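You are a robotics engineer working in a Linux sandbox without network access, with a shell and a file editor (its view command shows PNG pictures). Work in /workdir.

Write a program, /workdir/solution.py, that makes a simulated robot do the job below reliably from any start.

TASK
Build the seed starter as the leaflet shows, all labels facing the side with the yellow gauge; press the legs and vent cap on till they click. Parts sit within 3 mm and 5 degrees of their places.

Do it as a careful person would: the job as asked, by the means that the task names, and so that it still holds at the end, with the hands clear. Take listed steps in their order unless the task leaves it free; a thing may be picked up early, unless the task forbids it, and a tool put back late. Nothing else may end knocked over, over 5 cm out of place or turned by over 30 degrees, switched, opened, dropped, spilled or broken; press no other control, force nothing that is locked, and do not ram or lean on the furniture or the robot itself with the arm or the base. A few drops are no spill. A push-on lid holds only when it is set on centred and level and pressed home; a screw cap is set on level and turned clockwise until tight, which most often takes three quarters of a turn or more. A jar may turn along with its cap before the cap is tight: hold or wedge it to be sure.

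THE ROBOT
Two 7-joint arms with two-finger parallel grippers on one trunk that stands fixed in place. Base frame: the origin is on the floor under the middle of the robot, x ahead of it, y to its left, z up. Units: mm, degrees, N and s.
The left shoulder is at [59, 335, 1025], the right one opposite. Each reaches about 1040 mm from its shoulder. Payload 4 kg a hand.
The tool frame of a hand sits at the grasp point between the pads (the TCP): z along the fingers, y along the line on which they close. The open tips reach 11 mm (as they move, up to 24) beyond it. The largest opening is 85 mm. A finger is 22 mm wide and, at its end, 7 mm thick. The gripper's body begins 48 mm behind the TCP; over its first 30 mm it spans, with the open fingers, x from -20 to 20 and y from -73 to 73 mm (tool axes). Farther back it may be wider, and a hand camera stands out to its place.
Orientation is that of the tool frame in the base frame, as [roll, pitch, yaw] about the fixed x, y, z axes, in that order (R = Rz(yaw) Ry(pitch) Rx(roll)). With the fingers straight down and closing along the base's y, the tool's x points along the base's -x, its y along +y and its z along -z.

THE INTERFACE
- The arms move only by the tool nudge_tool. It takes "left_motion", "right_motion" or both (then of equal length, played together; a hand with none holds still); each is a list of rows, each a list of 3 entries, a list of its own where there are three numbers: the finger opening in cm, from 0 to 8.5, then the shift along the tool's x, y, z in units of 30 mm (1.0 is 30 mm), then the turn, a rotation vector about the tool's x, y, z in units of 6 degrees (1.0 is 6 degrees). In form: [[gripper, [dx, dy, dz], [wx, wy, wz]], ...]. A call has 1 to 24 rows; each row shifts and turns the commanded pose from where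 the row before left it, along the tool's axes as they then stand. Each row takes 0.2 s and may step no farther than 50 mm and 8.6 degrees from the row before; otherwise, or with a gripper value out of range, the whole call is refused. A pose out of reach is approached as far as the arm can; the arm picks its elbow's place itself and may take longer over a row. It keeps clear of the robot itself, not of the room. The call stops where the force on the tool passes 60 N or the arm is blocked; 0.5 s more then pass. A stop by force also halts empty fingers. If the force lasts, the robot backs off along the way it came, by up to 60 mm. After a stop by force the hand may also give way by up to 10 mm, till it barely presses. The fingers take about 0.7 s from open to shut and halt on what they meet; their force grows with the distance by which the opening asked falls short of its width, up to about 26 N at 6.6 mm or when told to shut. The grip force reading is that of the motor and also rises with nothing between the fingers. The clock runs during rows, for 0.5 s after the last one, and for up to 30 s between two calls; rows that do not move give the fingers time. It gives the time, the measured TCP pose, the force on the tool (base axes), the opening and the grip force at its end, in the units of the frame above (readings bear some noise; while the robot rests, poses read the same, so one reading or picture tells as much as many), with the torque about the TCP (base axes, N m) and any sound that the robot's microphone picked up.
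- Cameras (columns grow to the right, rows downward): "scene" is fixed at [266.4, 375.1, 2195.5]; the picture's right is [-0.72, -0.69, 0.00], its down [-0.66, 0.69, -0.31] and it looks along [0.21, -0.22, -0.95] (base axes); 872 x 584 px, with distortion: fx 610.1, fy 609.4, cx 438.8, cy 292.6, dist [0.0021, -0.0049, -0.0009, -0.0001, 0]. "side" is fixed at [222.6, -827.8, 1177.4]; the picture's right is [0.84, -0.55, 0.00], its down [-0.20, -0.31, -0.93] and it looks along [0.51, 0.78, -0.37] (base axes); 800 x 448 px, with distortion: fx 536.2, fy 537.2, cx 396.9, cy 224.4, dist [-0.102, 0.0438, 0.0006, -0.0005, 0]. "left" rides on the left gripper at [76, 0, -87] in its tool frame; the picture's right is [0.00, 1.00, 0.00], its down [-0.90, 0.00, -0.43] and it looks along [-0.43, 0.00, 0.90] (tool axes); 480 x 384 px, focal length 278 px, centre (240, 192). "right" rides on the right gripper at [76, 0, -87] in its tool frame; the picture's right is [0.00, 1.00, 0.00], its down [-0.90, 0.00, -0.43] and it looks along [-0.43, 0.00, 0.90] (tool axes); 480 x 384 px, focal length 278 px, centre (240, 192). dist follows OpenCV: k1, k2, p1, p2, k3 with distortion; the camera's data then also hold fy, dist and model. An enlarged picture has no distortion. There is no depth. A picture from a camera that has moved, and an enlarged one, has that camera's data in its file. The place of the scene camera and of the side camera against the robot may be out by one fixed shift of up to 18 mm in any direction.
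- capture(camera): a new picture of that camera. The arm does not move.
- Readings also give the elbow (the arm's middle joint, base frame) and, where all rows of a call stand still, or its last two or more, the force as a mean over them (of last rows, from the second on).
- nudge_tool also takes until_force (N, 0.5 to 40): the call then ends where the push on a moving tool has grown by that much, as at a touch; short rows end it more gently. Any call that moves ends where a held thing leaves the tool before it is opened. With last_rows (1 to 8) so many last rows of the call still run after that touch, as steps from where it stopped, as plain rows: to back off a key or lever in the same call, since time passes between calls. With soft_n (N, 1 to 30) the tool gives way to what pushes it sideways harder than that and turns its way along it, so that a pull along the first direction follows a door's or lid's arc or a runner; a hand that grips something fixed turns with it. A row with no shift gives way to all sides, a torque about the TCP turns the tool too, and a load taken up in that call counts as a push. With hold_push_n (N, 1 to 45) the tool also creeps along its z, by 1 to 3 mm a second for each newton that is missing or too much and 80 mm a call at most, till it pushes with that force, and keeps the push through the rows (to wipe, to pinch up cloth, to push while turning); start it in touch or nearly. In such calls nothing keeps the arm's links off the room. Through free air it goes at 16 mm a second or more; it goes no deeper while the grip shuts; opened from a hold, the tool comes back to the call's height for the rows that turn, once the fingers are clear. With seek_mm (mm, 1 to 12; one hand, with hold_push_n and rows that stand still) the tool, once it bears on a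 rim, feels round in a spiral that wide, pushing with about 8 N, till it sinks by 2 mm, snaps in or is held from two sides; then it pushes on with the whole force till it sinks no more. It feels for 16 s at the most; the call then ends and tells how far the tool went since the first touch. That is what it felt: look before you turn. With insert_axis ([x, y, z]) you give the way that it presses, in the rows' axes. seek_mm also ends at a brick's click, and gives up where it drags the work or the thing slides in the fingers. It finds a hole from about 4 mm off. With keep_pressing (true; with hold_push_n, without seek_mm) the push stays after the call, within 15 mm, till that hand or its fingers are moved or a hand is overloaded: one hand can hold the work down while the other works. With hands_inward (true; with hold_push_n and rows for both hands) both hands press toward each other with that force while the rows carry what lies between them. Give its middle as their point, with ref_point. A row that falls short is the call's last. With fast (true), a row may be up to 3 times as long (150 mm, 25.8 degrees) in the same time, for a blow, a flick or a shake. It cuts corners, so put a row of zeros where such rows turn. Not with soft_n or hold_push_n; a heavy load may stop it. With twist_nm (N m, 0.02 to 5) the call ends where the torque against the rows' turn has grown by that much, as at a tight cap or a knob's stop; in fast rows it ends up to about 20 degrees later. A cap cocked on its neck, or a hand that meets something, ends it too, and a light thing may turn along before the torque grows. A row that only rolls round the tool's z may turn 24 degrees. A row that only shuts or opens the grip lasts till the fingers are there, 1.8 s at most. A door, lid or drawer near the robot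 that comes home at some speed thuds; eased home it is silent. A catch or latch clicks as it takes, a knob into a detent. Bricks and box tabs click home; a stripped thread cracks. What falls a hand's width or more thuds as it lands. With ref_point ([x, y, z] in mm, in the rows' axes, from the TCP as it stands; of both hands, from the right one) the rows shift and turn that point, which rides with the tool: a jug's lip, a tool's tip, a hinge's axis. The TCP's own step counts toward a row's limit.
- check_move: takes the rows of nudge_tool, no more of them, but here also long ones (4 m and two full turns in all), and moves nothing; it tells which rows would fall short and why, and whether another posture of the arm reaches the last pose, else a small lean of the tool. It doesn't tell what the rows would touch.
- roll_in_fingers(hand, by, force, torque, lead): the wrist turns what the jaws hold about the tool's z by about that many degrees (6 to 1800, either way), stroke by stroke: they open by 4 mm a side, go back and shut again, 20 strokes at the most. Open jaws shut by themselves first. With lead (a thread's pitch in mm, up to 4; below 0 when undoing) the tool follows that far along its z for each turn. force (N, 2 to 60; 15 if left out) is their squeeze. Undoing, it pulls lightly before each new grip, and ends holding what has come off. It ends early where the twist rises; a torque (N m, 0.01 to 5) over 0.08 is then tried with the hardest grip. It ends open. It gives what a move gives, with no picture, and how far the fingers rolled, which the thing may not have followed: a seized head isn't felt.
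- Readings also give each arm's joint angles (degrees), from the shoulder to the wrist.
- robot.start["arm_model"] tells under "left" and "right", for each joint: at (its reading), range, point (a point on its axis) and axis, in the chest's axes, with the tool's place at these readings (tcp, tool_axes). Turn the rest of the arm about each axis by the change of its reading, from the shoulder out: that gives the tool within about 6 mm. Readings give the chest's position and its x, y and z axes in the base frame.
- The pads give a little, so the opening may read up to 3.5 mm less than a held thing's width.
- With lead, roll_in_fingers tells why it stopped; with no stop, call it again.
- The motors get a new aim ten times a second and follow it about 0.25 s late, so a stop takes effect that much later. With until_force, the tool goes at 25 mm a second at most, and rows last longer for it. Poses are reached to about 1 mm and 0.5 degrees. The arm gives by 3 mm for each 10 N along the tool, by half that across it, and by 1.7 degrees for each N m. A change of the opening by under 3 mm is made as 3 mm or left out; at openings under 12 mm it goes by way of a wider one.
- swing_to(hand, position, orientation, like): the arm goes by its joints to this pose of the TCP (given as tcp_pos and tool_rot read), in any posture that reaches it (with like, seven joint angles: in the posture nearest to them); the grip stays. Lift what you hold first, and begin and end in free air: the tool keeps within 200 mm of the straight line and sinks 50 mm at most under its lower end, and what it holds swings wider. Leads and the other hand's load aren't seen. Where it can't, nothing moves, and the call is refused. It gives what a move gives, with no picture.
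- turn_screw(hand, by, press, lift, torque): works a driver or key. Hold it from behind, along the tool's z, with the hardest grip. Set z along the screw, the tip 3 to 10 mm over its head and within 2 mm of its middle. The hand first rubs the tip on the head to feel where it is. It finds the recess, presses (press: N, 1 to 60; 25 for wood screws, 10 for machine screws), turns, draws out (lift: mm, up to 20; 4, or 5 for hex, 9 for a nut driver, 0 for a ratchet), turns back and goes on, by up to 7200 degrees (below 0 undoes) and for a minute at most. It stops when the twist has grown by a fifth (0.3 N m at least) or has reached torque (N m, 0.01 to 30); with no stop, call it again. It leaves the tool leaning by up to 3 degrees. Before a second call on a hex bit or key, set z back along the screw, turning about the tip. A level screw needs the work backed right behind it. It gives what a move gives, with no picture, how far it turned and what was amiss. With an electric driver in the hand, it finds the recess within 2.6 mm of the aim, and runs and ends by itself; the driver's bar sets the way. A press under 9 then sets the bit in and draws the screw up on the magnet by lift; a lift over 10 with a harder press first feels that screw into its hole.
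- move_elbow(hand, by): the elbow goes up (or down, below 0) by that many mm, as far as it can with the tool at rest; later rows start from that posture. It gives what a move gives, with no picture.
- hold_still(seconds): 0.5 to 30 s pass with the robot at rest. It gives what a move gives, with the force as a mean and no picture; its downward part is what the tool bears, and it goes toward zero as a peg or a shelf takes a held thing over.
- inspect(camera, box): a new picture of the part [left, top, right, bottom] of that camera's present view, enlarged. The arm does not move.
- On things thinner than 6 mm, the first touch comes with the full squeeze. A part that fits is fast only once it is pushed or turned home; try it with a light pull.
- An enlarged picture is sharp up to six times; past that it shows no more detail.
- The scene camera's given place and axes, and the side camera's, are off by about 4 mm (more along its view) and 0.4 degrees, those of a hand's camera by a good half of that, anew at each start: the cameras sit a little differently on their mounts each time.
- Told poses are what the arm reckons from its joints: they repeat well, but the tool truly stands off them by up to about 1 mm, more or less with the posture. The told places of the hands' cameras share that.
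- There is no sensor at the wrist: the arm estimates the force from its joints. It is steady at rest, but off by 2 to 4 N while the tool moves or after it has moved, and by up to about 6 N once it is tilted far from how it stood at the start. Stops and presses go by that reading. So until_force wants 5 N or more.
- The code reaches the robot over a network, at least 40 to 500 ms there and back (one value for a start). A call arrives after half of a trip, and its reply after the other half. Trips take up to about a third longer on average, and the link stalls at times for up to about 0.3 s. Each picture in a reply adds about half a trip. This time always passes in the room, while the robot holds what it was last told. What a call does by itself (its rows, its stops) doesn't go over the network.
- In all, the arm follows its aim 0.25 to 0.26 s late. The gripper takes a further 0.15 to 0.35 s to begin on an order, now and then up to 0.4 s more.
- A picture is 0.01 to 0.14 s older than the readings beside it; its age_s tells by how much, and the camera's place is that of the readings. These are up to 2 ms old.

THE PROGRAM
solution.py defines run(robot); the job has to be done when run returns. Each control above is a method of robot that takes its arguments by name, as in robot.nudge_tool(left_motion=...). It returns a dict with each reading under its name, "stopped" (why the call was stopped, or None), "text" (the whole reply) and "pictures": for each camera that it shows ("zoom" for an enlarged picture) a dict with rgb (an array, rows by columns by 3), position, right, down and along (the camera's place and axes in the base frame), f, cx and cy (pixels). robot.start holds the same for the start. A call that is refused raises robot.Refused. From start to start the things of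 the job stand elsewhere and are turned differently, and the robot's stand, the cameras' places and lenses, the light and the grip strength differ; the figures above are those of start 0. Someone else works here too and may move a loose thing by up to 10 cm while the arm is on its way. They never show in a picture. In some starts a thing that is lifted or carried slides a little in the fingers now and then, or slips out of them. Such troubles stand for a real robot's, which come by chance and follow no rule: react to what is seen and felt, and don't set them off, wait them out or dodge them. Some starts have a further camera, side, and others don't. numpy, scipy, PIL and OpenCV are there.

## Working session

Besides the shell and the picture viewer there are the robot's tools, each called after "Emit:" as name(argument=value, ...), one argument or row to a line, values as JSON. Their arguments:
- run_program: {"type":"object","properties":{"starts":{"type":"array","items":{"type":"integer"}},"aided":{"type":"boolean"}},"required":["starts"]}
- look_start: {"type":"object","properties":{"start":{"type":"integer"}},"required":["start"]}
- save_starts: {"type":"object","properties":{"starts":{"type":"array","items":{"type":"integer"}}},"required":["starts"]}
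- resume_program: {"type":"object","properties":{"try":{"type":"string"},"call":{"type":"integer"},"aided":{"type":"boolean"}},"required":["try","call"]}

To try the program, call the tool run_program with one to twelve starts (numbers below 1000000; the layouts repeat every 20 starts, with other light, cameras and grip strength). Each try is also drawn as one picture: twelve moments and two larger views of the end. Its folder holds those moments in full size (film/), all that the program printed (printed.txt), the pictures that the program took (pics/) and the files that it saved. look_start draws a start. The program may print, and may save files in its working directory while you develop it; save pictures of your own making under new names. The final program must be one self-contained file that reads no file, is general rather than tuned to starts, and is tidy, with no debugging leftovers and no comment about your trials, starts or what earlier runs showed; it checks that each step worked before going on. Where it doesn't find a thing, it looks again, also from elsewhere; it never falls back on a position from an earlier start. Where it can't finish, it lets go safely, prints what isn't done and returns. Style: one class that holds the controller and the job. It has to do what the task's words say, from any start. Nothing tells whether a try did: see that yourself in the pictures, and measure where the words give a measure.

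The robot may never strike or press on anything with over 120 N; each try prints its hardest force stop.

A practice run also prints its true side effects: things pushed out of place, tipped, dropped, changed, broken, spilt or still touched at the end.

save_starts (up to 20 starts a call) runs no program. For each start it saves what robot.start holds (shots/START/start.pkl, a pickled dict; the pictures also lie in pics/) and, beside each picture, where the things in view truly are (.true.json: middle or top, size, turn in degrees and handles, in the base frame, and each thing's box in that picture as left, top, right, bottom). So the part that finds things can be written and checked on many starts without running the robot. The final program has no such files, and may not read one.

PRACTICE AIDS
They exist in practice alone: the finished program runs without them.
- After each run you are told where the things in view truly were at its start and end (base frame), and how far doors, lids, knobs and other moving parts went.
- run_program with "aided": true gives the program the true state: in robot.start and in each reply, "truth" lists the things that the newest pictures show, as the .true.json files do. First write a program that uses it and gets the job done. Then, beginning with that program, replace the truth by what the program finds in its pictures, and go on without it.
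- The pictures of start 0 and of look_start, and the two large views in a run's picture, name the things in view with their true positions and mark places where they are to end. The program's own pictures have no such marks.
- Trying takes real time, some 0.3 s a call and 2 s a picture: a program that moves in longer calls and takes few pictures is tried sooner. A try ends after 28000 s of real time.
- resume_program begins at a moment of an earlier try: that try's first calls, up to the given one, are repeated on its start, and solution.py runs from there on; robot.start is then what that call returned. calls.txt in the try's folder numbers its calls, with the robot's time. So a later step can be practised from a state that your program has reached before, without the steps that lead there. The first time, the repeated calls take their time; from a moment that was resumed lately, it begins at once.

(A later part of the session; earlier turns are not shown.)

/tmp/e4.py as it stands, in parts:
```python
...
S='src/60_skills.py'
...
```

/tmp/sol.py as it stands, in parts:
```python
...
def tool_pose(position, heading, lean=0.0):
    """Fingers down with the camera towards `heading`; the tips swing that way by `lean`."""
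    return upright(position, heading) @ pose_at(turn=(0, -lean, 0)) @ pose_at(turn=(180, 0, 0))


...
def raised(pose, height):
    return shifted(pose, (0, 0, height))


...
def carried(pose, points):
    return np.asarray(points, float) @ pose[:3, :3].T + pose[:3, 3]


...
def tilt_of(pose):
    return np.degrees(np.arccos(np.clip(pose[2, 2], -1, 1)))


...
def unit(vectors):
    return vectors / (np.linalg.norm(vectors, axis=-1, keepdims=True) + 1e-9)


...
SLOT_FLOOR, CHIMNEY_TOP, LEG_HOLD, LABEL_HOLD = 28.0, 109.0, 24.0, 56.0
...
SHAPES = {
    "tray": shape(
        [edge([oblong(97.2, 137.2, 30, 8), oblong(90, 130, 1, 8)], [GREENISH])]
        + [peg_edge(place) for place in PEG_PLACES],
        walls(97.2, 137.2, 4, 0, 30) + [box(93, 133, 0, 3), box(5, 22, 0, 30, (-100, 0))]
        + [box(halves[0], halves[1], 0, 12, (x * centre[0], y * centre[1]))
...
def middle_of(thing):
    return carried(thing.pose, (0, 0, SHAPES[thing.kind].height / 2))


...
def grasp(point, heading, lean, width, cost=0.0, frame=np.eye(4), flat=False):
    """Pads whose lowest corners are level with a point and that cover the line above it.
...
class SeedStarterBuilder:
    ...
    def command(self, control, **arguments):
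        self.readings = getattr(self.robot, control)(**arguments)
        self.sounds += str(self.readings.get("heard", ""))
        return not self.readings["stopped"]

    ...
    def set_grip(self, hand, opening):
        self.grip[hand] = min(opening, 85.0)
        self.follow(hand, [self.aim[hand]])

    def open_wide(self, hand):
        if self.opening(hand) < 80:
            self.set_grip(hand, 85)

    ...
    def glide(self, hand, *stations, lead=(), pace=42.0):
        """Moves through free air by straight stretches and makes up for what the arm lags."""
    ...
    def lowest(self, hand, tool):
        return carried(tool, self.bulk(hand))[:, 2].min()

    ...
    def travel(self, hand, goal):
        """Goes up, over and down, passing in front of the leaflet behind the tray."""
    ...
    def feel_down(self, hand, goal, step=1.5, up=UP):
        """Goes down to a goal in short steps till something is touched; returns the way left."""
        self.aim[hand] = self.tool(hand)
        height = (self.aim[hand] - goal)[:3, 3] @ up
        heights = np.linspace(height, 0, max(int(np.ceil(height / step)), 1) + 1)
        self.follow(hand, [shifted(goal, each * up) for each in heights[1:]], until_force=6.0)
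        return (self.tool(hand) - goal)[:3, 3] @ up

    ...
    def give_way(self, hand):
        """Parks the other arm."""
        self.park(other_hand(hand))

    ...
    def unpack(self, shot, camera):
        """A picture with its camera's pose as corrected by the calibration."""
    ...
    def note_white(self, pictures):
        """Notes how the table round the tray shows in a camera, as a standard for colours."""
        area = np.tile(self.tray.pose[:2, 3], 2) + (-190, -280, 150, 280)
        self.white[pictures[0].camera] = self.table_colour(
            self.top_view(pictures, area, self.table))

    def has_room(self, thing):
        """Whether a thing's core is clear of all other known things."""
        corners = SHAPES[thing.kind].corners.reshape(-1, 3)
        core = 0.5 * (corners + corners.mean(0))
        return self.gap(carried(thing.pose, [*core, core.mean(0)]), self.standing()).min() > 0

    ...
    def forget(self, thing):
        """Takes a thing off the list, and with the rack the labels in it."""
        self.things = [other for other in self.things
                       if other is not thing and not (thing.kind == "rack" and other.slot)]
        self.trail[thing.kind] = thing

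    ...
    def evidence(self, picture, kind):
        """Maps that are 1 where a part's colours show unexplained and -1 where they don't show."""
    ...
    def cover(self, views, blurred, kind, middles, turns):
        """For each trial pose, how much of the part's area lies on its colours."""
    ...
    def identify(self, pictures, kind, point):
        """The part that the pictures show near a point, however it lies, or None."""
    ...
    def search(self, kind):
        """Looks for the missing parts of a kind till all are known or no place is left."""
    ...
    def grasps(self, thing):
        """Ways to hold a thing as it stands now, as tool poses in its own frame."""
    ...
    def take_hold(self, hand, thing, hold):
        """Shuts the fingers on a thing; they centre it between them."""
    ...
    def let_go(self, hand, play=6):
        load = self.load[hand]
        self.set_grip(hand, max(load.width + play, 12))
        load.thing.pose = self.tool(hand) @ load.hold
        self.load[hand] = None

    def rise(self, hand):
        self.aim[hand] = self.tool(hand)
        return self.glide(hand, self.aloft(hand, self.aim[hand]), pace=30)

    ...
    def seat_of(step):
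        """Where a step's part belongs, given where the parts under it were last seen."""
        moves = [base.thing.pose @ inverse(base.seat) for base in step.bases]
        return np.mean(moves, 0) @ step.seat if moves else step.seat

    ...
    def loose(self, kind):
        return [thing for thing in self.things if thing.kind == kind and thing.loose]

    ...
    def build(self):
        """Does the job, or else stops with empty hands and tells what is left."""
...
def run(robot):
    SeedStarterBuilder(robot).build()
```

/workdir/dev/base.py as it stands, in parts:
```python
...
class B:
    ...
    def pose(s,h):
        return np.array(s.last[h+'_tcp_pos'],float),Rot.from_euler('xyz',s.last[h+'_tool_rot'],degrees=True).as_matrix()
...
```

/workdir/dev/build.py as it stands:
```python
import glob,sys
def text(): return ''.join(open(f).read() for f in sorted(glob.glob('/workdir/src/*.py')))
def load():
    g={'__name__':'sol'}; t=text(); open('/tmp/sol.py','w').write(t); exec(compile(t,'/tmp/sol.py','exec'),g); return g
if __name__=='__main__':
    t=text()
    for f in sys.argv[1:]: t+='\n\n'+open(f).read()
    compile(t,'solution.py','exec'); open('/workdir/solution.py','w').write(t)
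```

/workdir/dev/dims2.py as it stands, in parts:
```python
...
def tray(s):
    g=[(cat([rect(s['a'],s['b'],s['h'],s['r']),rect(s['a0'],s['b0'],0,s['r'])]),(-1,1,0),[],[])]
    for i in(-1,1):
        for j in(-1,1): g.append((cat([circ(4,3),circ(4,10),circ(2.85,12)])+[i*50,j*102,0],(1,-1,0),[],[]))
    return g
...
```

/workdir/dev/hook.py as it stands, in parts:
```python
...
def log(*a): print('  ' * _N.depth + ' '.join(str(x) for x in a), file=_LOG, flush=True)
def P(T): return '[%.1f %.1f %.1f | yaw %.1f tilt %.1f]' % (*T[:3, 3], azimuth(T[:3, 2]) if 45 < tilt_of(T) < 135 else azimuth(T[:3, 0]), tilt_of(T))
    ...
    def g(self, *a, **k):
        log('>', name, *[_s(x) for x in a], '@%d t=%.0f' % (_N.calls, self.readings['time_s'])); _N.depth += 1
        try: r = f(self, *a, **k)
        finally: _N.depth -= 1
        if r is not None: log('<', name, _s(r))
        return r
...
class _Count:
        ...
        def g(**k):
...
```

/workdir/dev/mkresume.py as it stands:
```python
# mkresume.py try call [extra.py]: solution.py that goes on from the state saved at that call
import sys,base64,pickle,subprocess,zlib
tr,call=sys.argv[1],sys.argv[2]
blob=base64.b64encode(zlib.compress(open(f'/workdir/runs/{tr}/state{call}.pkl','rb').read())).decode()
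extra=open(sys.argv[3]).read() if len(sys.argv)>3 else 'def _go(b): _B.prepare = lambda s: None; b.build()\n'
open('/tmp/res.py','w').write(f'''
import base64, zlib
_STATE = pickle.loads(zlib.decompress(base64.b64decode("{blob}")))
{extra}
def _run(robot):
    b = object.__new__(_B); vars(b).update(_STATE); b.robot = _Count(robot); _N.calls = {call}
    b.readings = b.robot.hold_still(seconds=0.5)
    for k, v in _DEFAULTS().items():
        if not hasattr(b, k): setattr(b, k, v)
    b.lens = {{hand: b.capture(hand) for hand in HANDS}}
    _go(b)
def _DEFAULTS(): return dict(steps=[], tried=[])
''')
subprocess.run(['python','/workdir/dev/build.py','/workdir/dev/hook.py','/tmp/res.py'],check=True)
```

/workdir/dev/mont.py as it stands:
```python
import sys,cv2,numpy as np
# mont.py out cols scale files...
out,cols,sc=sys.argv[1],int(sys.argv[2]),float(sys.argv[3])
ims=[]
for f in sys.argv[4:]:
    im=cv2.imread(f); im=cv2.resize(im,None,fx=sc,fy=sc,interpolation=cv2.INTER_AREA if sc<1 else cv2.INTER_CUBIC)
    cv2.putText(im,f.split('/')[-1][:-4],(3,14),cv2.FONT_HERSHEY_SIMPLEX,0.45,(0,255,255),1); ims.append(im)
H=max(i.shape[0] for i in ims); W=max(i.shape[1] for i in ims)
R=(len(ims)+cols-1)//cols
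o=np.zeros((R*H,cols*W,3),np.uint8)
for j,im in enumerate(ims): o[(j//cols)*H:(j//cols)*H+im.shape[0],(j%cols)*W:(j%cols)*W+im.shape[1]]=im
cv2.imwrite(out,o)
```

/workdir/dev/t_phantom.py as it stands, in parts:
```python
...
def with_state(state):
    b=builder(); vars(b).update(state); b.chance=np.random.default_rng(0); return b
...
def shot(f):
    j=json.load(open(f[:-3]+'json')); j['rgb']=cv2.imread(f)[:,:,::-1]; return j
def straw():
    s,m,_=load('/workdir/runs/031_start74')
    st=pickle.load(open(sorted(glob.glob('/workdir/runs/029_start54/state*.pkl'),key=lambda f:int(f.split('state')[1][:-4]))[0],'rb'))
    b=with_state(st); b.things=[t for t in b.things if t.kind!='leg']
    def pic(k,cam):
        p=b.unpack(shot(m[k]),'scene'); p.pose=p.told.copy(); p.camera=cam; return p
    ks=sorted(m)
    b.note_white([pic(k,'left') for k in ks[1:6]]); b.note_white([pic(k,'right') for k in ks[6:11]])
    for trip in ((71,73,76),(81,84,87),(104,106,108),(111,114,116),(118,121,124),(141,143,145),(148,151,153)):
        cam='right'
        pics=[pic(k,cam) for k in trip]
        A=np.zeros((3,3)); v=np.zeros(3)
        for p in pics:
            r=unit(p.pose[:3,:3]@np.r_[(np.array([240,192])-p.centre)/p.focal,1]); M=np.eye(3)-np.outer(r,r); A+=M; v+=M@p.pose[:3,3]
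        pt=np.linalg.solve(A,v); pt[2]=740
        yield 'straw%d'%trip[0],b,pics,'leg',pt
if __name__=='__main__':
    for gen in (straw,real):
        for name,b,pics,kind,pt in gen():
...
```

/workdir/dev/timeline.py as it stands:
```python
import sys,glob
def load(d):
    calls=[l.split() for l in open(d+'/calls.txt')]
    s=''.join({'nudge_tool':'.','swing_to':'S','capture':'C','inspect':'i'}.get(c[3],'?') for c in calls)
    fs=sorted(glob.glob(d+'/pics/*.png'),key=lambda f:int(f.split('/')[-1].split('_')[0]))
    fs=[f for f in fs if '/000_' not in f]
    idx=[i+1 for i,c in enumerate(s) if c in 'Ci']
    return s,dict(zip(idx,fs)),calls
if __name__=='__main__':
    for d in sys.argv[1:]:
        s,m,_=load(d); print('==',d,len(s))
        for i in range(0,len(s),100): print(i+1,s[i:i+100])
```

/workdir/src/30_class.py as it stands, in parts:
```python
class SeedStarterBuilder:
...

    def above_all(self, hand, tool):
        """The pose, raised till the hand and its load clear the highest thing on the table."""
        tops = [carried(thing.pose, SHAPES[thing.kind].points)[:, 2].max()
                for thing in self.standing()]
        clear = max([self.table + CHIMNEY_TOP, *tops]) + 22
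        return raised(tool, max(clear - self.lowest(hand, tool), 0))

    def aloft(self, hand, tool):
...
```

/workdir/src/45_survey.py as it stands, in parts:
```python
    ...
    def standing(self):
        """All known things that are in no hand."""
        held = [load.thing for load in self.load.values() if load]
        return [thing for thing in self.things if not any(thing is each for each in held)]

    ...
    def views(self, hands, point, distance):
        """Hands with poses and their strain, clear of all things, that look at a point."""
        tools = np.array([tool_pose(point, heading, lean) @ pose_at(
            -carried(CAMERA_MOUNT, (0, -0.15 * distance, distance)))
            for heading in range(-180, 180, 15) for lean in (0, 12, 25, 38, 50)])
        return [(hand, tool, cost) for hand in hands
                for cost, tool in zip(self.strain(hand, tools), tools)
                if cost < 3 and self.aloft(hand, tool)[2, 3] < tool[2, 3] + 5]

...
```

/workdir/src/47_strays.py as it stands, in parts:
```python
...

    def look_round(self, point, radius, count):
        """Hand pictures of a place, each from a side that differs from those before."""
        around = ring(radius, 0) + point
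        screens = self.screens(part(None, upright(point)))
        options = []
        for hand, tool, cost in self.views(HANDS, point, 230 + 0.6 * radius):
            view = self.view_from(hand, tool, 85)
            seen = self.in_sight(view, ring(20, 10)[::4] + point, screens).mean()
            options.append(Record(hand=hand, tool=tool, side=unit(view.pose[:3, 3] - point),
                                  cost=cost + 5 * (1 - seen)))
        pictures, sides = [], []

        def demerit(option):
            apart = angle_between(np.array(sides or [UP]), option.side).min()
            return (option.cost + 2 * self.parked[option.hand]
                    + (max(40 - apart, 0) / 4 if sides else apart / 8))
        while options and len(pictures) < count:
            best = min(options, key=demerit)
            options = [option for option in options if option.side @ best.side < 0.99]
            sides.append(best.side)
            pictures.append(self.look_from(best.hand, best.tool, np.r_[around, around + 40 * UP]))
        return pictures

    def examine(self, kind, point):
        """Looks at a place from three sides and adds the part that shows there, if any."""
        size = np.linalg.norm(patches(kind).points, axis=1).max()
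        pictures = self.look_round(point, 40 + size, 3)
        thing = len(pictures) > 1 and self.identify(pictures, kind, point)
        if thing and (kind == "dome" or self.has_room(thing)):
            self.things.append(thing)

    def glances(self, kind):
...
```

```bash
cd /workdir/dev && sed -i 's/for gen in (straw,real):/for gen in (real,):/' t_phantom.py && (timeout 1500 python t_phantom.py > /tmp/real.txt 2>&1; grep -v " leg " /tmp/real.txt | sed 's/ at \[.*\]//; s/\.pkl//; s/merit/m/; s/score/s/; s/cover/c/; s/ label//' | tr '\n' ';')
```

```text
020_start16/id246 deck m 1.03 s 0.80 c 0.72 z 759;020_start19/id393 red m 1.29 s 0.85 c 0.90 z 754;020_start19/id434 red m 1.21 s 0.99 c 0.82 z 740;020_start19/id515 red m 1.28 s 1.00 c 0.95 z 740;020_start19/id543 red m 1.30 s 1.00 c 0.78 z 742;020_start19/id571 red m 1.29 s 1.00 c 0.72 z 742;020_start19/id599 red m 1.35 s 1.00 c 0.74 z 741;020_start19/id628 red m 1.30 s 1.00 c 0.70 z 742;020_start19/id649 red m 1.27 s 1.00 c 0.78 z 741;020_start19/id677 red m 1.35 s 1.00 c 0.79 z 742;020_start19/id698 red m 1.26 s 0.96 c 0.83 z 740;020_start19/id719 red m 1.26 s 1.00 c 0.76 z 741;020_start19/id738 red m 1.28 s 1.00 c 0.83 z 740;020_start19/id758 red m 1.30 s 1.00 c 0.78 z 741;020_start6/id324 pot m 0.51 s 0.79 c 0.29 z 771;020_start7/id324 pot m 0.81 s 0.93 c 0.73 z 761;020_start9/id299 pot m 0.69 s 0.99 c 0.62 z 777;020_start9/id410 red m 0.44 s 0.99 c 0.35 z 787;020_start9/id421 red m 0.04;027_start19/id519 red m 1.26 s 1.00 c 0.75 z 740;027_start19/id549 red m 1.34 s 1.00 c 0.81 z 741;027_start19/id571 red m 1.30 s 1.00 c 0.79 z 740;027_start19/id602 red m 1.34 s 1.00 c 0.88 z 741;027_start19/id633 red m 1.32 s 1.00 c 0.81 z 742;027_start19/id666 red m 1.31 s 1.00 c 0.96 z 741;027_start19/id698 red m 1.35 s 1.00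 c 0.94 z 742;027_start19/id729 red m 1.08 s 0.95 c 0.66 z 742;027_start19/id750 red m 1.34 s 1.00 c 0.95 z 742;027_start19/id772 red m 1.26 s 1.00 c 0.71 z 742;027_start19/id794 red m 1.29 s 1.00 c 0.78 z 742;027_start19/id816 red m 1.27 s 0.99 c 0.75 z 742;028_start19/id519 red m 1.26 s 1.00 c 0.74 z 741;029_start41/id384 pot m 0.47 s 0.85 c 0.26 z 772;029_start42/id304 pot m 0.72 s 0.87 c 0.68 z 761;029_start44/id291 pot m 0.54 s 0.94 c 0.45 z 771;029_start44/id388 pot m 0.50 s 0.95 c 0.26 z 771;029_start45/id325 pot m 0.49 s 0.91 c 0.27 z 771;029_start48/id327 pot m 0.54 s 0.85 c 0.32 z 772;029_start48/id387 pot m 0.48 s 0.86 c 0.26 z 771;029_start48/id448 red m 0.38 s 0.94 c 0.31 z 785;029_start51/id324 pot m 0.48 s 0.91 c 0.27 z 771;029_start59/id330 pot m 0.50 s 0.68 c 0.33 z 771;029_start59/id428 yellow m 0.49 s 0.98 c 0.46 z 785;029_start59/id443 yellow m 0.00;
```

```bash
cd /workdir/dev && cat > t_ph2.py <<'E'
from t_phantom import *
s,m,_=load('/workdir/runs/031_start74')
st=pickle.load(open(sorted(glob.glob('/workdir/runs/029_start54/state*.pkl'),key=lambda f:int(f.split('state')[1][:-4]))[0],'rb'))
b=with_state(st)
def pic(k,cam):
    p=b.unpack(shot(m[k]),'scene'); p.pose=p.told.copy(); p.camera=cam; return p
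ks=sorted(m)
b.note_white([pic(k,'left') for k in ks[1:6]]); b.note_white([pic(k,'right') for k in ks[6:11]])
import re
# the three pictures before each grip attempt
for mt in re.finditer(r'i\.{7,11}S[C]',s):
    last=mt.start()+1; trip=ks[ks.index(last)-2:ks.index(last)+1]
    pics=[pic(k,'right') for k in trip]
    A=np.zeros((3,3)); v=np.zeros(3)
    for p in pics:
        r=unit(p.pose[:3,:3]@np.r_[(np.array([240,192])-p.centre)/p.focal,1]); M=np.eye(3)-np.outer(r,r); A+=M; v+=M@p.pose[:3,3]
    pt=np.linalg.solve(A,v); pt[2]=740
    out=''
    for rep in range(3):
        t=b.identify(pics,'leg',pt)
        if t:
            views=[b.evidence(p,'leg') for p in pics]
            c=b.cover(views,[v.maps for v in views],'leg',middle_of(t)[None],Rotation.from_matrix(t.pose[None,:3,:3]))[0]
            out+=' | score %.2f cover %.2f %s'%(t.score,c,middle_of(t).round())
    print(trip,pt.round(),out,flush=True)
E
timeout 570 python t_ph2.py
```

```text
[81, 84, 87] [ 638. -704.  740.] 
[118, 121, 124] [ 638. -703.  740.]  | score 0.56 cover 0.07 [ 680. -755.  782.] | score 0.53 cover 0.14 [ 685. -762.  768.] | score 0.56 cover 0.13 [ 683. -748.  793.]
[331, 334, 337] [ 640. -687.  740.]  | score 0.54 cover 0.23 [ 673. -756.  772.] | score 0.63 cover 0.14 [ 677. -749.  785.]
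[760, 763, 766] [ 637. -704.  740.]  | score 0.61 cover 0.09 [ 685. -765.  771.]
[789, 792, 795] [ 637. -704.  740.]  | score 0.54 cover 0.16 [ 683. -753.  787.] | score 0.61 cover 0.16 [ 681. -765.  766.] | score 0.53 cover 0.16 [ 669. -768.  762.]
[817, 820, 823] [ 638. -703.  740.]  | score 0.53 cover 0.20 [ 679. -761.  770.] | score 0.58 cover 0.27 [ 680. -763.  773.] | score 0.52 cover 0.20 [ 671. -767.  765.]
[936, 939, 941] [ 607. -728.  740.]  | score 0.57 cover 0.11 [ 617. -772.  827.] | score 0.55 cover 0.09 [ 616. -786.  847.]
[1060, 1063, 1067] [ 638. -703.  740.]  | score 0.54 cover 0.10 [ 682. -753.  788.] | score 0.57 cover 0.07 [ 681. -745.  800.]
[1190, 1192, 1195] [ 794. -668.  740.] 
```

```bash
cd /workdir && grep -h -A3 "held thing left" runs/0[12]*/log.txt | grep FAIL | sed 's/^ *//; s/red\|yellow\|blue//' | sort | uniq -c | sort -rn; echo; grep -h FAIL runs/020*/log.txt runs/029*/log.txt | sed 's/^ *//; s/red\|yellow\|blue//' | sort | uniq -c | sort -rn; python dev/timeline.py runs/031_start{64,65,67,68,71,78,79,123403,500010,777716,999997} | tr -d '\n' | sed 's/[0-9]*01 //g; s/== /\n/g' | python -c "
import sys,re
for l in sys.stdin:
    if l.strip():
        name=l.split()[0]; s=l[l.index('.S.SC'):]
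        print(name,[(m.start(),m.group()) for m in re.finditer(r'[iC]\.+S?\.*i\.{1,3}S?\.*i\.{1,3}S?\.*i\.{1,3}S?\.*i|SCiiii',s[45:])])
"
```

```text
     10 FAIL carrying the pot
     10 FAIL carrying the leg
      5 FAIL lifting the  label
      3 FAIL carrying the  label
      2 FAIL lifting the pot

      7 FAIL gripping the  label
      7 FAIL finding a  label that can be taken
      7 FAIL carrying the pot
      7 FAIL carrying the leg
      3 FAIL lifting the  label
      3 FAIL gripping the pot
      2 FAIL lifting the pot
      2 FAIL gripping the leg
      1 FAIL keeping hold of the pot
      1 FAIL finding the leg at its place
      1 FAIL finding a deck that can be taken
      1 FAIL bringing the  label down
runs/031_start64 [(0, 'i.S...i........i.i.S...i'), (49, 'i...........i..i..........i..............i')]
runs/031_start65 []
runs/031_start67 [(106, 'i..........i.S...i.........i.i'), (138, 'i.i............i.i.i')]
runs/031_start68 [(85, 'i..........i.i........i.......i'), (138, 'i..........i..i........i.......i')]
runs/031_start71 [(24, 'i...........i.S..i........i.i'), (105, 'i.....S..i...i.i.i')]
runs/031_start78 [(28, 'i..........i.i.......i......i'), (77, 'i..........i..i.......i......i')]
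runs/031_start79 [(25, 'i...........i.S....i........i..............i'), (110, 'i...........i.i.........i.......i'), (224, 'i.....i.S..i........i.i')]
runs/031_start123403 [(297, 'i.......i..i.......i......i')]
runs/031_start500010 [(62, 'i..........i.i.......i......i'), (111, 'i.........i.S...i.......i......i')]
runs/031_start777716 []
runs/031_start999997 [(419, 'C...i.i..i..i'), (433, 'SCiiii')]
```

```bash
cd /workdir && python - <<'E'
import sys; sys.path.insert(0,'dev')
def sub(f,a,b):
    t=open(f).read(); assert t.count(a)==1,(f,a,t.count(a)); open(f,'w').write(t.replace(a,b))
sub('src/47_strays.py','''    def look_round(self, point, radius, count):''','''    def shows_colour(self, pictures, thing):
        """Whether a part's colours back its outlines, which clutter alone can feign."""
        views = [self.evidence(picture, thing.kind) for picture in pictures]
        cover = self.cover(views, [view.maps for view in views], thing.kind, middle_of(thing)[None],
                           Rotation.from_matrix(thing.pose[None, :3, :3]))
        return thing.score + cover[0] > 0.88

    def look_round(self, point, radius, count):''')
sub('src/47_strays.py','''        if thing and (kind == "dome" or self.has_room(thing)):
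''','''        if thing and (kind == "dome"
                      or (self.has_room(thing) and self.shows_colour(pictures, thing))):
''')
E
awk 'length>100' src/*.py; ls runs/029_start40/state*.pkl | sort -V | tail -2; cat dev/x_dome.py | head -30; grep -A12 "> install cap" runs/029_start40/log.txt | cut -c1-170
```

```text
runs/029_start40/state518.pkl
runs/029_start40/state567.pkl
def _go(b):
    step = [s for s in b.steps if s.kind == 'dome'][0]
    thing = b.loose('dome')[0]; step.seat = raised(step.seat, 1)
    def T():
        tr = _N.truth or []; tr = tr.get('things', []) if isinstance(tr, dict) else tr
        return ' '.join('%s %d %d %d y%d t%d' % (t['name'][-4:], *t['centre'], t['yaw'], t['tilt']) for t in tr if t['name'] in ('humidity dome', 'pot deck'))
    plan, _ = b.route([thing], b.seat_of(step)); seat = b.seat_of(step)
    plan = b.pick(thing, plan, seat); hand = plan.hand; spin = inverse(seat) @ plan.seat
    load = b.load[hand]
    b.carry(hand, b.aloft(hand, b.seat_of(step) @ spin @ inverse(load.hold)))
    for err in [(0,0,0),(3,0,0),(-3,0,0),(0,3,0),(0,-3,0),(0,0,.8),(0,0,-.8),(3,3,0),(3,-3,0),(-3,3,0),(-3,-3,0),(0,0,1.5),(0,0,-1.5),(0,0,0)]:
      side = HANDS[hand]
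      for again in range(4):
        ex, ey, ew = (0, 0, 0) if again else err
        b.check_load(hand); b.sight_bases(hand, step)
        log('TRUTH', T(), 'est', middle_of(thing).round(1), '%.1f t%.1f' % (azimuth(thing.pose[:3, 0]), tilt_of(thing.pose)), P(step.bases[0].thing.pose))
        seat = b.seat_of(step) @ upright((ex, ey, 0), ew); goal = seat @ spin @ inverse(load.hold)
        first, *rest = b.corner_first(seat, goal, side); goal = raised(rest[-1], -1); side = -side
        b.glide(hand, raised(first, 69), pace=30)
        s1 = b.feel_down(hand, first, 2.5); F = []
        if s1 < 3.5:
            for a, c in ((0, 12), (12, 24), (24, 36)): b.follow(hand, rest[a:c]); F.append(b.force(hand).round(0))
            s2 = b.feel_down(hand, raised(goal, -5), 2.5) - 5
        else: s2 = 99
        if s2 < 1.5: b.set_grip(hand, 42)
        b.capture(hand)
        log('RESULT', (ex, ey, ew), '%.1f %.1f' % (s1, s2), *F, T())
        if s2 < 1.5:
            b.follow(hand, [raised(b.tool(hand), 0)]); b.set_grip(hand, 0); load.hold = inverse(b.tool(hand)) @ b.seat_of(step) @ spin
            load.hold = load.hold @ pose_at(-inverse(load.hold)[:3, :3] @ (0, (load.hold @ (0, 0, 96, 1))[1], 0))
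> install cap[715.7 19.9 887.2 | yaw 0.1 tilt 0.0] @567 t=1188
  > pick cap[758.9 219.7 740.9 | yaw -0.1 tilt 0.1] plan(left cost 0.3 lean 20 w 38 play 16 drop 0) [717.5 19.5 887.2 | yaw 0.1 tilt 0.0] @567 t=1188
    f218 cap 1.00 [759.0 219.7 740.0 | yaw -0.5 tilt 0.2] d [ 0.1 -0.1 -0.9] [ 0.3  0.1 -0.4]
    > feel_down left [758.1 223.2 767.4 | yaw -75.5 tilt 160.2] 4 [0. 0. 1.] @572 t=1197
    < feel_down 0.27
      miss before [0.9  1.14] after [-0.4  -0.06] rot [0.08 0.02 0.27] F [-0.9  0.6  1.3] w 54.4
      held w 38.0 F [-0.9  0.7  1.2]
  < pick plan(left cost 0.3 lean 20 w 38 play 16 drop 0)
  > lower_load left cap[715.7 19.9 887.2 | yaw 0.1 tilt 0.0] [0.0 0.0 0.0 | yaw 75.0 tilt 0.0] 0 @575 t=1202
    > check_load left @576 t=1207
      f219 cap 0.94 [682.0 18.8 915.1 | yaw 74.9 tilt 0.3] d [0.5 0.2 0.4] [ 0.1 -0.2  0. ]
    f220 dome 0.91 [718.6 18.9 791.4 | yaw 0.0 tilt 0.3] d [ 0.8 -0.7  0.2] [ 0.1 -0.3 -0.1]
    > feel_down left [714.0 18.5 909.6 | yaw 0.0 tilt 160.2] 1.20 @579 t=1210
```

```bash
cd /workdir && cat > dev/x_cap.py <<'E'
def _go(b):
    step = b.steps[-1]
    def drop(lean, height):
        thing = b.loose('cap')[0]; seat = b.seat_of(step)
        plan = b.plan(thing, [g for g in b.grasps(thing) if g.lean == 0], None, ['left'])
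        b.give_way('left'); tool = thing.pose @ plan.grasp.tool
        b.open_wide('left'); b.travel('left', raised(tool, 40)); b.set_grip('left', 54)
        b.feel_down('left', tool, 3); b.take_hold('left', thing, plan.grasp); b.rise('left')
        goal = tool_pose((620, 330, 900), 0, lean)
        b.glide('left', raised(b.aim['left'], 80), raised(goal, b.table + height - b.lowest('left', goal)))
        b.let_go('left', 20); b.command('hold_still', seconds=2); b.rise('left'); b.forget(thing)
        b.search('cap')
        found = b.loose('cap'); log('DROPPED', lean, height, [P(t.pose) for t in found])
        return found
    for lean, height in ((60, 40), (60, 90), (45, 120), (70, 20), (70, 60), (30, 130)):
        found = drop(lean, height)
        if not found or tilt_of(found[0].pose) > 45: break
    _B.prepare = lambda s: None; b.build()
E
python dev/mkresume.py 029_start40 567 dev/x_cap.py
```

```text
(no output)
```

Emit:
resume_program(
  try="029_start40",
  call=567,
)

```text
start 40: the program ran to its end; ended at 2525 s after 659 calls; force stops 0; side effects: none; picture: runs/036_start40/film.png
truly, at the start (base frame, mm): pot deck middle [852.0, -336.0, 758.0], turned -76.0 degrees; sown pot middle [555.0, 393.0, 770.0], turned -118.0 degrees; sown pot middle [624.0, 282.0, 770.0], turned -137.0 degrees; sown pot middle [557.0, 174.0, 770.0], turned 71.0 degrees; sown pot middle [609.0, 546.0, 770.0], turned 13.0 degrees; sown pot middle [882.0, 163.0, 770.0], turned -60.0 degrees; sown pot middle [553.0, 16.0, 770.0], turned -151.0 degrees; red pot label middle [635.0, -314.0, 786.0], turned -94.0 degrees; yellow pot label middle [644.0, -200.0, 786.0], turned -94.0 degrees; blue pot label middle [638.0, -276.0, 786.0],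 turned -94.0 degrees; red pot label middle [641.0, -238.0, 786.0], turned -94.0 degrees; yellow pot label middle [632.0, -352.0, 786.0], turned -94.0 degrees; blue pot label middle [630.0, -390.0, 786.0], turned -94.0 degrees; humidity dome middle [911.0, 409.0, 794.0], turned 16.0 degrees; deck leg middle [694.0, -224.0, 748.0], turned 94.0 degrees; deck leg middle [557.0, -69.0, 748.0], turned 34.0 degrees
truly, at the end (base frame, mm): pot deck middle [718.0, 19.0, 791.0], turned -90.0 degrees; sown pot middle [681.0, 19.0, 774.0], turned 90.0 degrees; sown pot middle [681.0, 79.0, 774.0], turned -90.0 degrees; sown pot middle [753.0, -42.0, 774.0], turned 90.0 degrees; sown pot middle [681.0, -41.0, 774.0], turned -90.0 degrees; sown pot middle [753.0, 18.0, 774.0], turned -90.0 degrees; sown pot middle [753.0, 78.0, 774.0], turned -90.0 degrees; red pot label middle [681.0, 79.0, 812.0], turned -90.0 degrees; yellow pot label middle [753.0, 19.0, 812.0], turned -90.0 degrees; blue pot label middle [753.0, -41.0, 812.0], turned -90.0 degrees; red pot label middle [752.0, 78.0, 812.0], turned -90.0 degrees; yellow pot label middle [681.0, 18.0, 812.0], turned -90.0 degrees; blue pot label middle [681.0, -42.0, 812.0], turned -89.0 degrees; humidity dome middle [718.0, 19.0, 845.0], turned -90.0 degrees; deck leg middle [767.0, 121.0, 769.0], turned -29.0 degrees; deck leg middle [766.0, -83.0, 769.0], turned -1.0 degrees
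Failed in finding a cap that can be taken. Not in place: cap.
```

```bash
cd /workdir && cp dev/solution_final1.py solution.py; d=$(ls -d runs/* | tail -1); echo $d; grep -E "DROPPED|FAIL|GLIDE|HEARD|STOP|GAVE|Trace|IDENT|> tap|> pick|> unload|> set_down|tick_off|Error" $d/log.txt | sed 's/^ *//' | cut -c1-170 | head -60
```

```text
runs/036_start40
DROPPED 60 40 ['[594.1 326.9 740.7 | yaw 0.3 tilt 0.0]']
HEARD thud @603
DROPPED 60 90 ['[680.8 385.1 740.7 | yaw 0.1 tilt 0.0]']
HEARD thud @627
DROPPED 45 120 ['[734.0 330.0 740.8 | yaw -0.0 tilt 0.0]']
DROPPED 70 20 ['[591.2 326.3 740.7 | yaw 0.1 tilt 0.0]']
DROPPED 70 60 ['[669.1 328.4 740.7 | yaw -0.1 tilt 0.0]']
HEARD thud @702
IDENT cap @729 None
DROPPED 30 130 []
IDENT cap @770 None
FAIL finding a cap that can be taken
IDENT cap @811 None
FAIL finding a cap that can be taken
IDENT cap @852 None
FAIL finding a cap that can be taken
IDENT cap @895 None
FAIL finding a cap that can be taken
FAIL finding a cap that can be taken
IDENT cap @973 None
FAIL finding a cap that can be taken
IDENT cap @1014 None
FAIL finding a cap that can be taken
IDENT cap @1053 None
FAIL finding a cap that can be taken
IDENT cap @1093 None
FAIL finding a cap that can be taken
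IDENT cap @1132 None
FAIL finding a cap that can be taken
IDENT cap @1175 None
FAIL finding a cap that can be taken
FAIL finding a cap that can be taken
GAVE UP cap finding a cap that can be taken
```

```bash
cd /workdir; ls runs/036_start40/state*
```

```text
runs/036_start40/state743.pkl
```

View /workdir/runs/036_start40/id729.jpg

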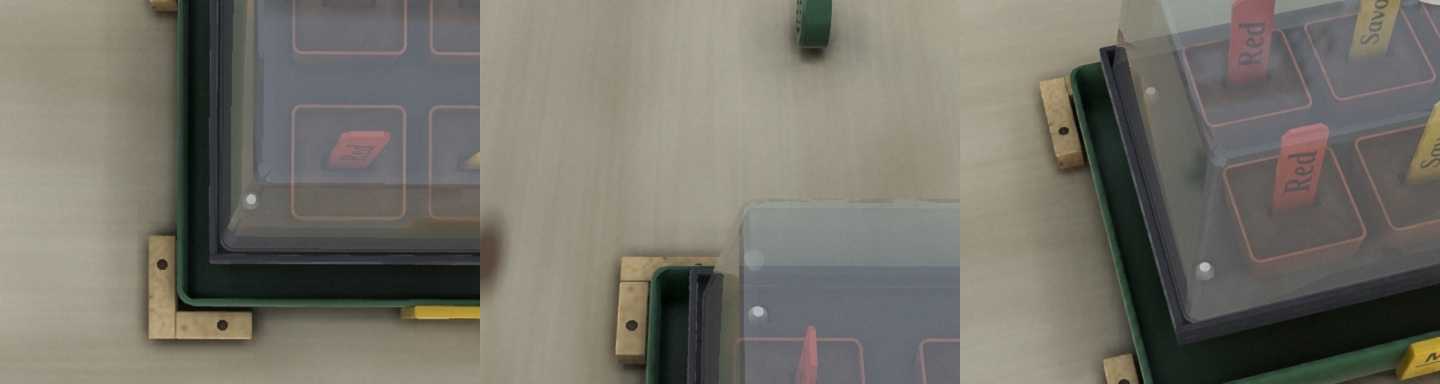

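```bash
cd /workdir/dev && grep -A14 "thud @702" ../runs/036_start40/log.txt | cut -c1-150 | grep -v "^ *[a-z]* *\(label\)\? *\[" | head -12; cat > t_cap.py <<'E'
from t_phantom import *
d=pickle.load(open('/workdir/runs/036_start40/id729.pkl','rb')); b=with_state(d['state'])
s,m,c=load('/workdir/runs/036_start40')
print(d['point'], P(b.trail['cap'].pose), b.trail['cap'].stray, P(b.tray.pose))
ks=[k for k in sorted(m) if 702<=k+int(c[0][0])-1<=745]
print([(k+int(c[0][0])-1,m[k].split('/')[-1]) for k in ks])
import subprocess; subprocess.run(['python','/workdir/dev/mont.py','/tmp/a.png','6','0.35']+[m[k] for k in ks[:12]],cwd='/workdir')
E
python t_cap.py; head -2 ../runs/036_start40/calls.txt
```

```text
HEARD thud @702
> look_round [627.81 330.77 760.73] 200 1 @704 t=1510
< look_round (rec)
> examine cap [708.54 332.83 740.85] @706 t=1515
  > look_round [708.54 332.83 740.85] 60.57 3 @706 t=1515
  < look_round ()
> survey @706 t=1515
< survey <4>
[651.82 126.29 851.23] [631.8 330.8 883.7 | yaw 33.9 tilt 30.1] False [715.7 19.9 740.7 | yaw 0.1 tilt 0.0]
[(706, '983_zoom.png'), (709, '986_zoom.png'), (710, '988_zoom.png'), (711, '990_zoom.png'), (712, '993_zoom.png'), (713, '995_zoom.png'), (715, '1000_zoom.png'), (717, '1002_zoom.png'), (719, '1004_zoom.png'), (721, '1007_scene.png'), (723, '1008_zoom.png'), (725, '1009_zoom.png'), (727, '1010_zoom.png'), (729, '1011_zoom.png'), (731, '1014_zoom.png'), (733, '1016_zoom.png'), (735, '1018_zoom.png'), (741, '1020_zoom.png'), (743, '1023_zoom.png'), (745, '1025_zoom.png')]
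1 1.1 s nudge_tool
2 8.4 s swing_to
```

```bash
cd /workdir && python - <<'E'
def sub(f,a,b):
    t=open(f).read(); assert t.count(a)==1,(f,a,t.count(a)); open(f,'w').write(t.replace(a,b))
sub('src/30_class.py','''    def above_all(self, hand, tool):
        """The pose, raised till the hand and its load clear the highest thing on the table."""
        tops = [carried(thing.pose, SHAPES[thing.kind].points)[:, 2].max()
                for thing in self.standing()]
        clear = max([self.table + CHIMNEY_TOP, *tops]) + 22
        return raised(tool, max(clear - self.lowest(hand, tool), 0))
''','''    def summit(self):
        """The top of the highest thing on the table, the dome's at the least."""
        return max([self.table + CHIMNEY_TOP] + [
            carried(thing.pose, SHAPES[thing.kind].points)[:, 2].max()
            for thing in self.standing()])

    def above_all(self, hand, tool):
        """The pose, raised till the hand and its load clear the highest thing on the table."""
        return raised(tool, max(self.summit() + 22 - self.lowest(hand, tool), 0))
''')
sub('src/45_survey.py','''        """Hands with poses and their strain, clear of all things, that look at a point."""
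''','''        """Hands with poses and their strain, clear of all things, that look at a point."""
        distance += self.summit() - self.table - CHIMNEY_TOP
''')
E
python dev/mkresume.py 036_start40 743
```

```text
(no output)
```

Emit:
resume_program(
  try="036_start40",
  call=743,
)

```text
start 40: the program ran to its end; ended at 2676 s after 662 calls; force stops 0; side effects: none; picture: runs/037_start40/film.png
truly, at the start (base frame, mm): pot deck middle [852.0, -336.0, 758.0], turned -76.0 degrees; sown pot middle [555.0, 393.0, 770.0], turned -118.0 degrees; sown pot middle [624.0, 282.0, 770.0], turned -137.0 degrees; sown pot middle [557.0, 174.0, 770.0], turned 71.0 degrees; sown pot middle [609.0, 546.0, 770.0], turned 13.0 degrees; sown pot middle [882.0, 163.0, 770.0], turned -60.0 degrees; sown pot middle [553.0, 16.0, 770.0], turned -151.0 degrees; red pot label middle [635.0, -314.0, 786.0], turned -94.0 degrees; yellow pot label middle [644.0, -200.0, 786.0], turned -94.0 degrees; blue pot label middle [638.0, -276.0, 786.0], turned -94.0 degrees; red pot label middle [641.0, -238.0, 786.0], turned -94.0 degrees; yellow pot label middle [632.0, -352.0, 786.0], turned -94.0 degrees; blue pot label middle [630.0, -390.0, 786.0], turned -94.0 degrees; humidity dome middle [911.0, 409.0, 794.0], turned 16.0 degrees; deck leg middle [694.0, -224.0, 748.0], turned 94.0 degrees; deck leg middle [557.0, -69.0, 748.0], turned 34.0 degrees
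truly, at the end (base frame, mm): pot deck middle [718.0, 18.0, 791.0], turned -90.0 degrees; sown pot middle [681.0, 18.0, 774.0], turned 90.0 degrees; sown pot middle [681.0, 78.0, 774.0], turned -90.0 degrees; sown pot middle [753.0, -42.0, 774.0], turned 90.0 degrees; sown pot middle [681.0, -42.0, 774.0], turned -90.0 degrees; sown pot middle [753.0, 18.0, 774.0], turned -90.0 degrees; sown pot middle [753.0, 78.0, 774.0], turned -90.0 degrees; red pot label middle [681.0, 79.0, 812.0], turned -90.0 degrees; yellow pot label middle [753.0, 18.0, 812.0], turned -90.0 degrees; blue pot label middle [753.0, -42.0, 812.0], turned -90.0 degrees; red pot label middle [752.0, 78.0, 812.0], turned -90.0 degrees; yellow pot label middle [681.0, 18.0, 812.0], turned -90.0 degrees; blue pot label middle [681.0, -42.0, 812.0], turned -89.0 degrees; humidity dome middle [719.0, 18.0, 845.0], turned -90.0 degrees; deck leg middle [766.0, -83.0, 769.0], turned -1.0 degrees; deck leg middle [666.0, -83.0, 769.0], turned 36.0 degrees
Failed in fitting the cap in. Not in place: cap.
```

```bash
cd /workdir && cp dev/solution_final1.py solution.py; d=$(ls -d runs/* | tail -1); echo $d; grep -E "DROPPED|FAIL|GLIDE|HEARD|STOP|GAVE|Trace|IDENT|> tap|> pick|> unload|> set_down|tick_off|Error" $d/log.txt | sed 's/^ *//' | cut -c1-170 | head -40
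```

```text
runs/037_start40
IDENT cap @755 ('[576.0 330.3 743.2 | yaw 30.0 tilt 1.7]', 0.92)
> pick cap[576.0 330.3 743.2 | yaw 30.0 tilt 1.7] plan(left cost 0.3 lean 20 w 38 play 16 drop 0) [717.5 19.5 887.2 | yaw 0.1 tilt 0.0] @755 t=1608
> unload left @798 t=1681
> set_down left [595.5 259.7 740.7 | yaw 30.0 tilt 0.0] @798 t=1681
> pick cap[595.5 259.7 740.7 | yaw 30.0 tilt 0.0] plan(left cost 0.3 lean 20 w 38 play 16 drop 0) [718.2 19.2 887.2 | yaw -0.2 tilt 0.0] @805 t=1696
> unload left @852 t=1772
> set_down left [595.5 259.7 740.7 | yaw 30.0 tilt 0.0] @853 t=1773
> pick cap[595.5 259.7 740.7 | yaw 30.0 tilt 0.0] plan(left cost 0.3 lean 20 w 38 play 16 drop 0) [718.3 18.9 887.2 | yaw 0.0 tilt 0.0] @859 t=1788
> unload left @906 t=1861
> set_down left [595.5 259.7 740.7 | yaw 30.0 tilt 0.0] @906 t=1861
> pick cap[595.5 259.7 740.7 | yaw 30.0 tilt 0.0] plan(left cost 0.3 lean 20 w 38 play 16 drop 0) [718.2 18.9 887.2 | yaw 0.0 tilt 0.0] @913 t=1876
> unload left @961 t=1949
> set_down left [595.5 259.7 740.7 | yaw 30.0 tilt 0.0] @962 t=1950
> pick cap[595.5 259.7 740.7 | yaw 30.0 tilt 0.0] plan(left cost 0.3 lean 20 w 38 play 16 drop 0) [718.5 18.8 887.2 | yaw 0.0 tilt 0.0] @968 t=1965
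> unload left @1015 t=2036
> set_down left [595.5 259.7 740.7 | yaw 30.0 tilt 0.0] @1016 t=2037
> pick cap[595.5 259.7 740.7 | yaw 30.0 tilt 0.0] plan(left cost 0.3 lean 20 w 38 play 16 drop 0) [718.5 18.4 887.2 | yaw 0.0 tilt 0.0] @1023 t=2053
> unload left @1069 t=2124
> set_down left [595.5 259.7 740.7 | yaw 30.0 tilt 0.0] @1070 t=2124
> pick cap[595.5 259.7 740.7 | yaw 30.0 tilt 0.0] plan(left cost 0.3 lean 20 w 38 play 16 drop 0) [718.5 18.3 887.2 | yaw -0.0 tilt 0.0] @1076 t=2139
> unload left @1124 t=2211
> set_down left [595.5 259.7 740.7 | yaw 30.0 tilt 0.0] @1126 t=2213
> pick cap[595.5 259.7 740.7 | yaw 30.0 tilt 0.0] plan(left cost 0.3 lean 20 w 38 play 16 drop 0) [718.6 18.0 887.2 | yaw 0.0 tilt 0.0] @1132 t=2227
> unload left @1178 t=2299
> set_down left [595.5 259.7 740.7 | yaw 30.0 tilt 0.0] @1179 t=2300
> pick cap[595.5 259.7 740.7 | yaw 30.0 tilt 0.0] plan(left cost 0.3 lean 20 w 38 play 16 drop 0) [718.5 18.2 887.2 | yaw 0.1 tilt 0.0] @1186 t=2316
> unload left @1232 t=2386
> set_down left [595.5 259.7 740.7 | yaw 30.0 tilt 0.0] @1232 t=2386
> pick cap[595.5 259.7 740.7 | yaw 30.0 tilt 0.0] plan(left cost 0.3 lean 20 w 38 play 16 drop 0) [718.7 17.9 887.2 | yaw 0.0 tilt 0.0] @1239 t=2402
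> unload left @1286 t=2474
> set_down left [595.5 259.7 740.7 | yaw 30.0 tilt 0.0] @1287 t=2475
> pick cap[595.5 259.7 740.7 | yaw 30.0 tilt 0.0] plan(left cost 0.3 lean 20 w 38 play 16 drop 0) [718.7 17.8 887.2 | yaw 0.0 tilt 0.0] @1293 t=2490
> unload left @1340 t=2563
> set_down left [595.5 259.7 740.7 | yaw 30.0 tilt 0.0] @1340 t=2563
> pick cap[595.5 259.7 740.7 | yaw 30.0 tilt 0.0] plan(left cost 0.3 lean 20 w 38 play 16 drop 0) [718.8 17.7 887.2 | yaw -0.0 tilt 0.0] @1347 t=2580
> unload left @1396 t=2653
> set_down left [595.5 259.7 740.7 | yaw 30.0 tilt 0.0] @1397 t=2654
GAVE UP cap fitting the cap in
```

View /workdir/runs/037_start40/id755.jpg

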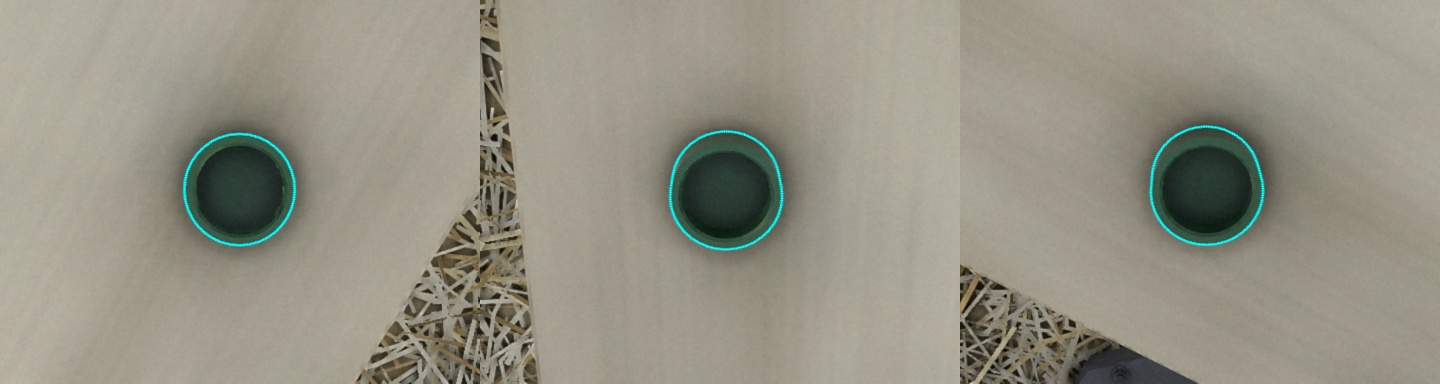

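```bash
cd /workdir && grep -E "< feel_down|cap [01]" runs/037_start40/log.txt | sed 's/^ *//' | cut -c1-100 | head -8
```

```text
< feel_down 0.36
f001 cap 0.95 [682.6 19.6 914.5 | yaw 90.1 tilt 0.3] d [-0.2 -0.  -0.4] [-0.2 -0.3  0. ]
< feel_down 20.00
f003 cap 0.98 [683.4 18.9 915.3 | yaw 90.1 tilt 0.3] d [ 0.3 -0.1 -0.6] [-0.2  0.  -0. ]
< feel_down 19.47
f005 cap 0.98 [682.2 19.6 915.3 | yaw 89.6 tilt 0.2] d [-0.7  0.3  0.5] [-0.1  0.1  0. ]
< feel_down 20.05
f007 cap 0.98 [684.2 18.4 915.3 | yaw 90.1 tilt 0.4] d [ 0.4 -0.3 -0.1] [-0.1  0.   0. ]
```

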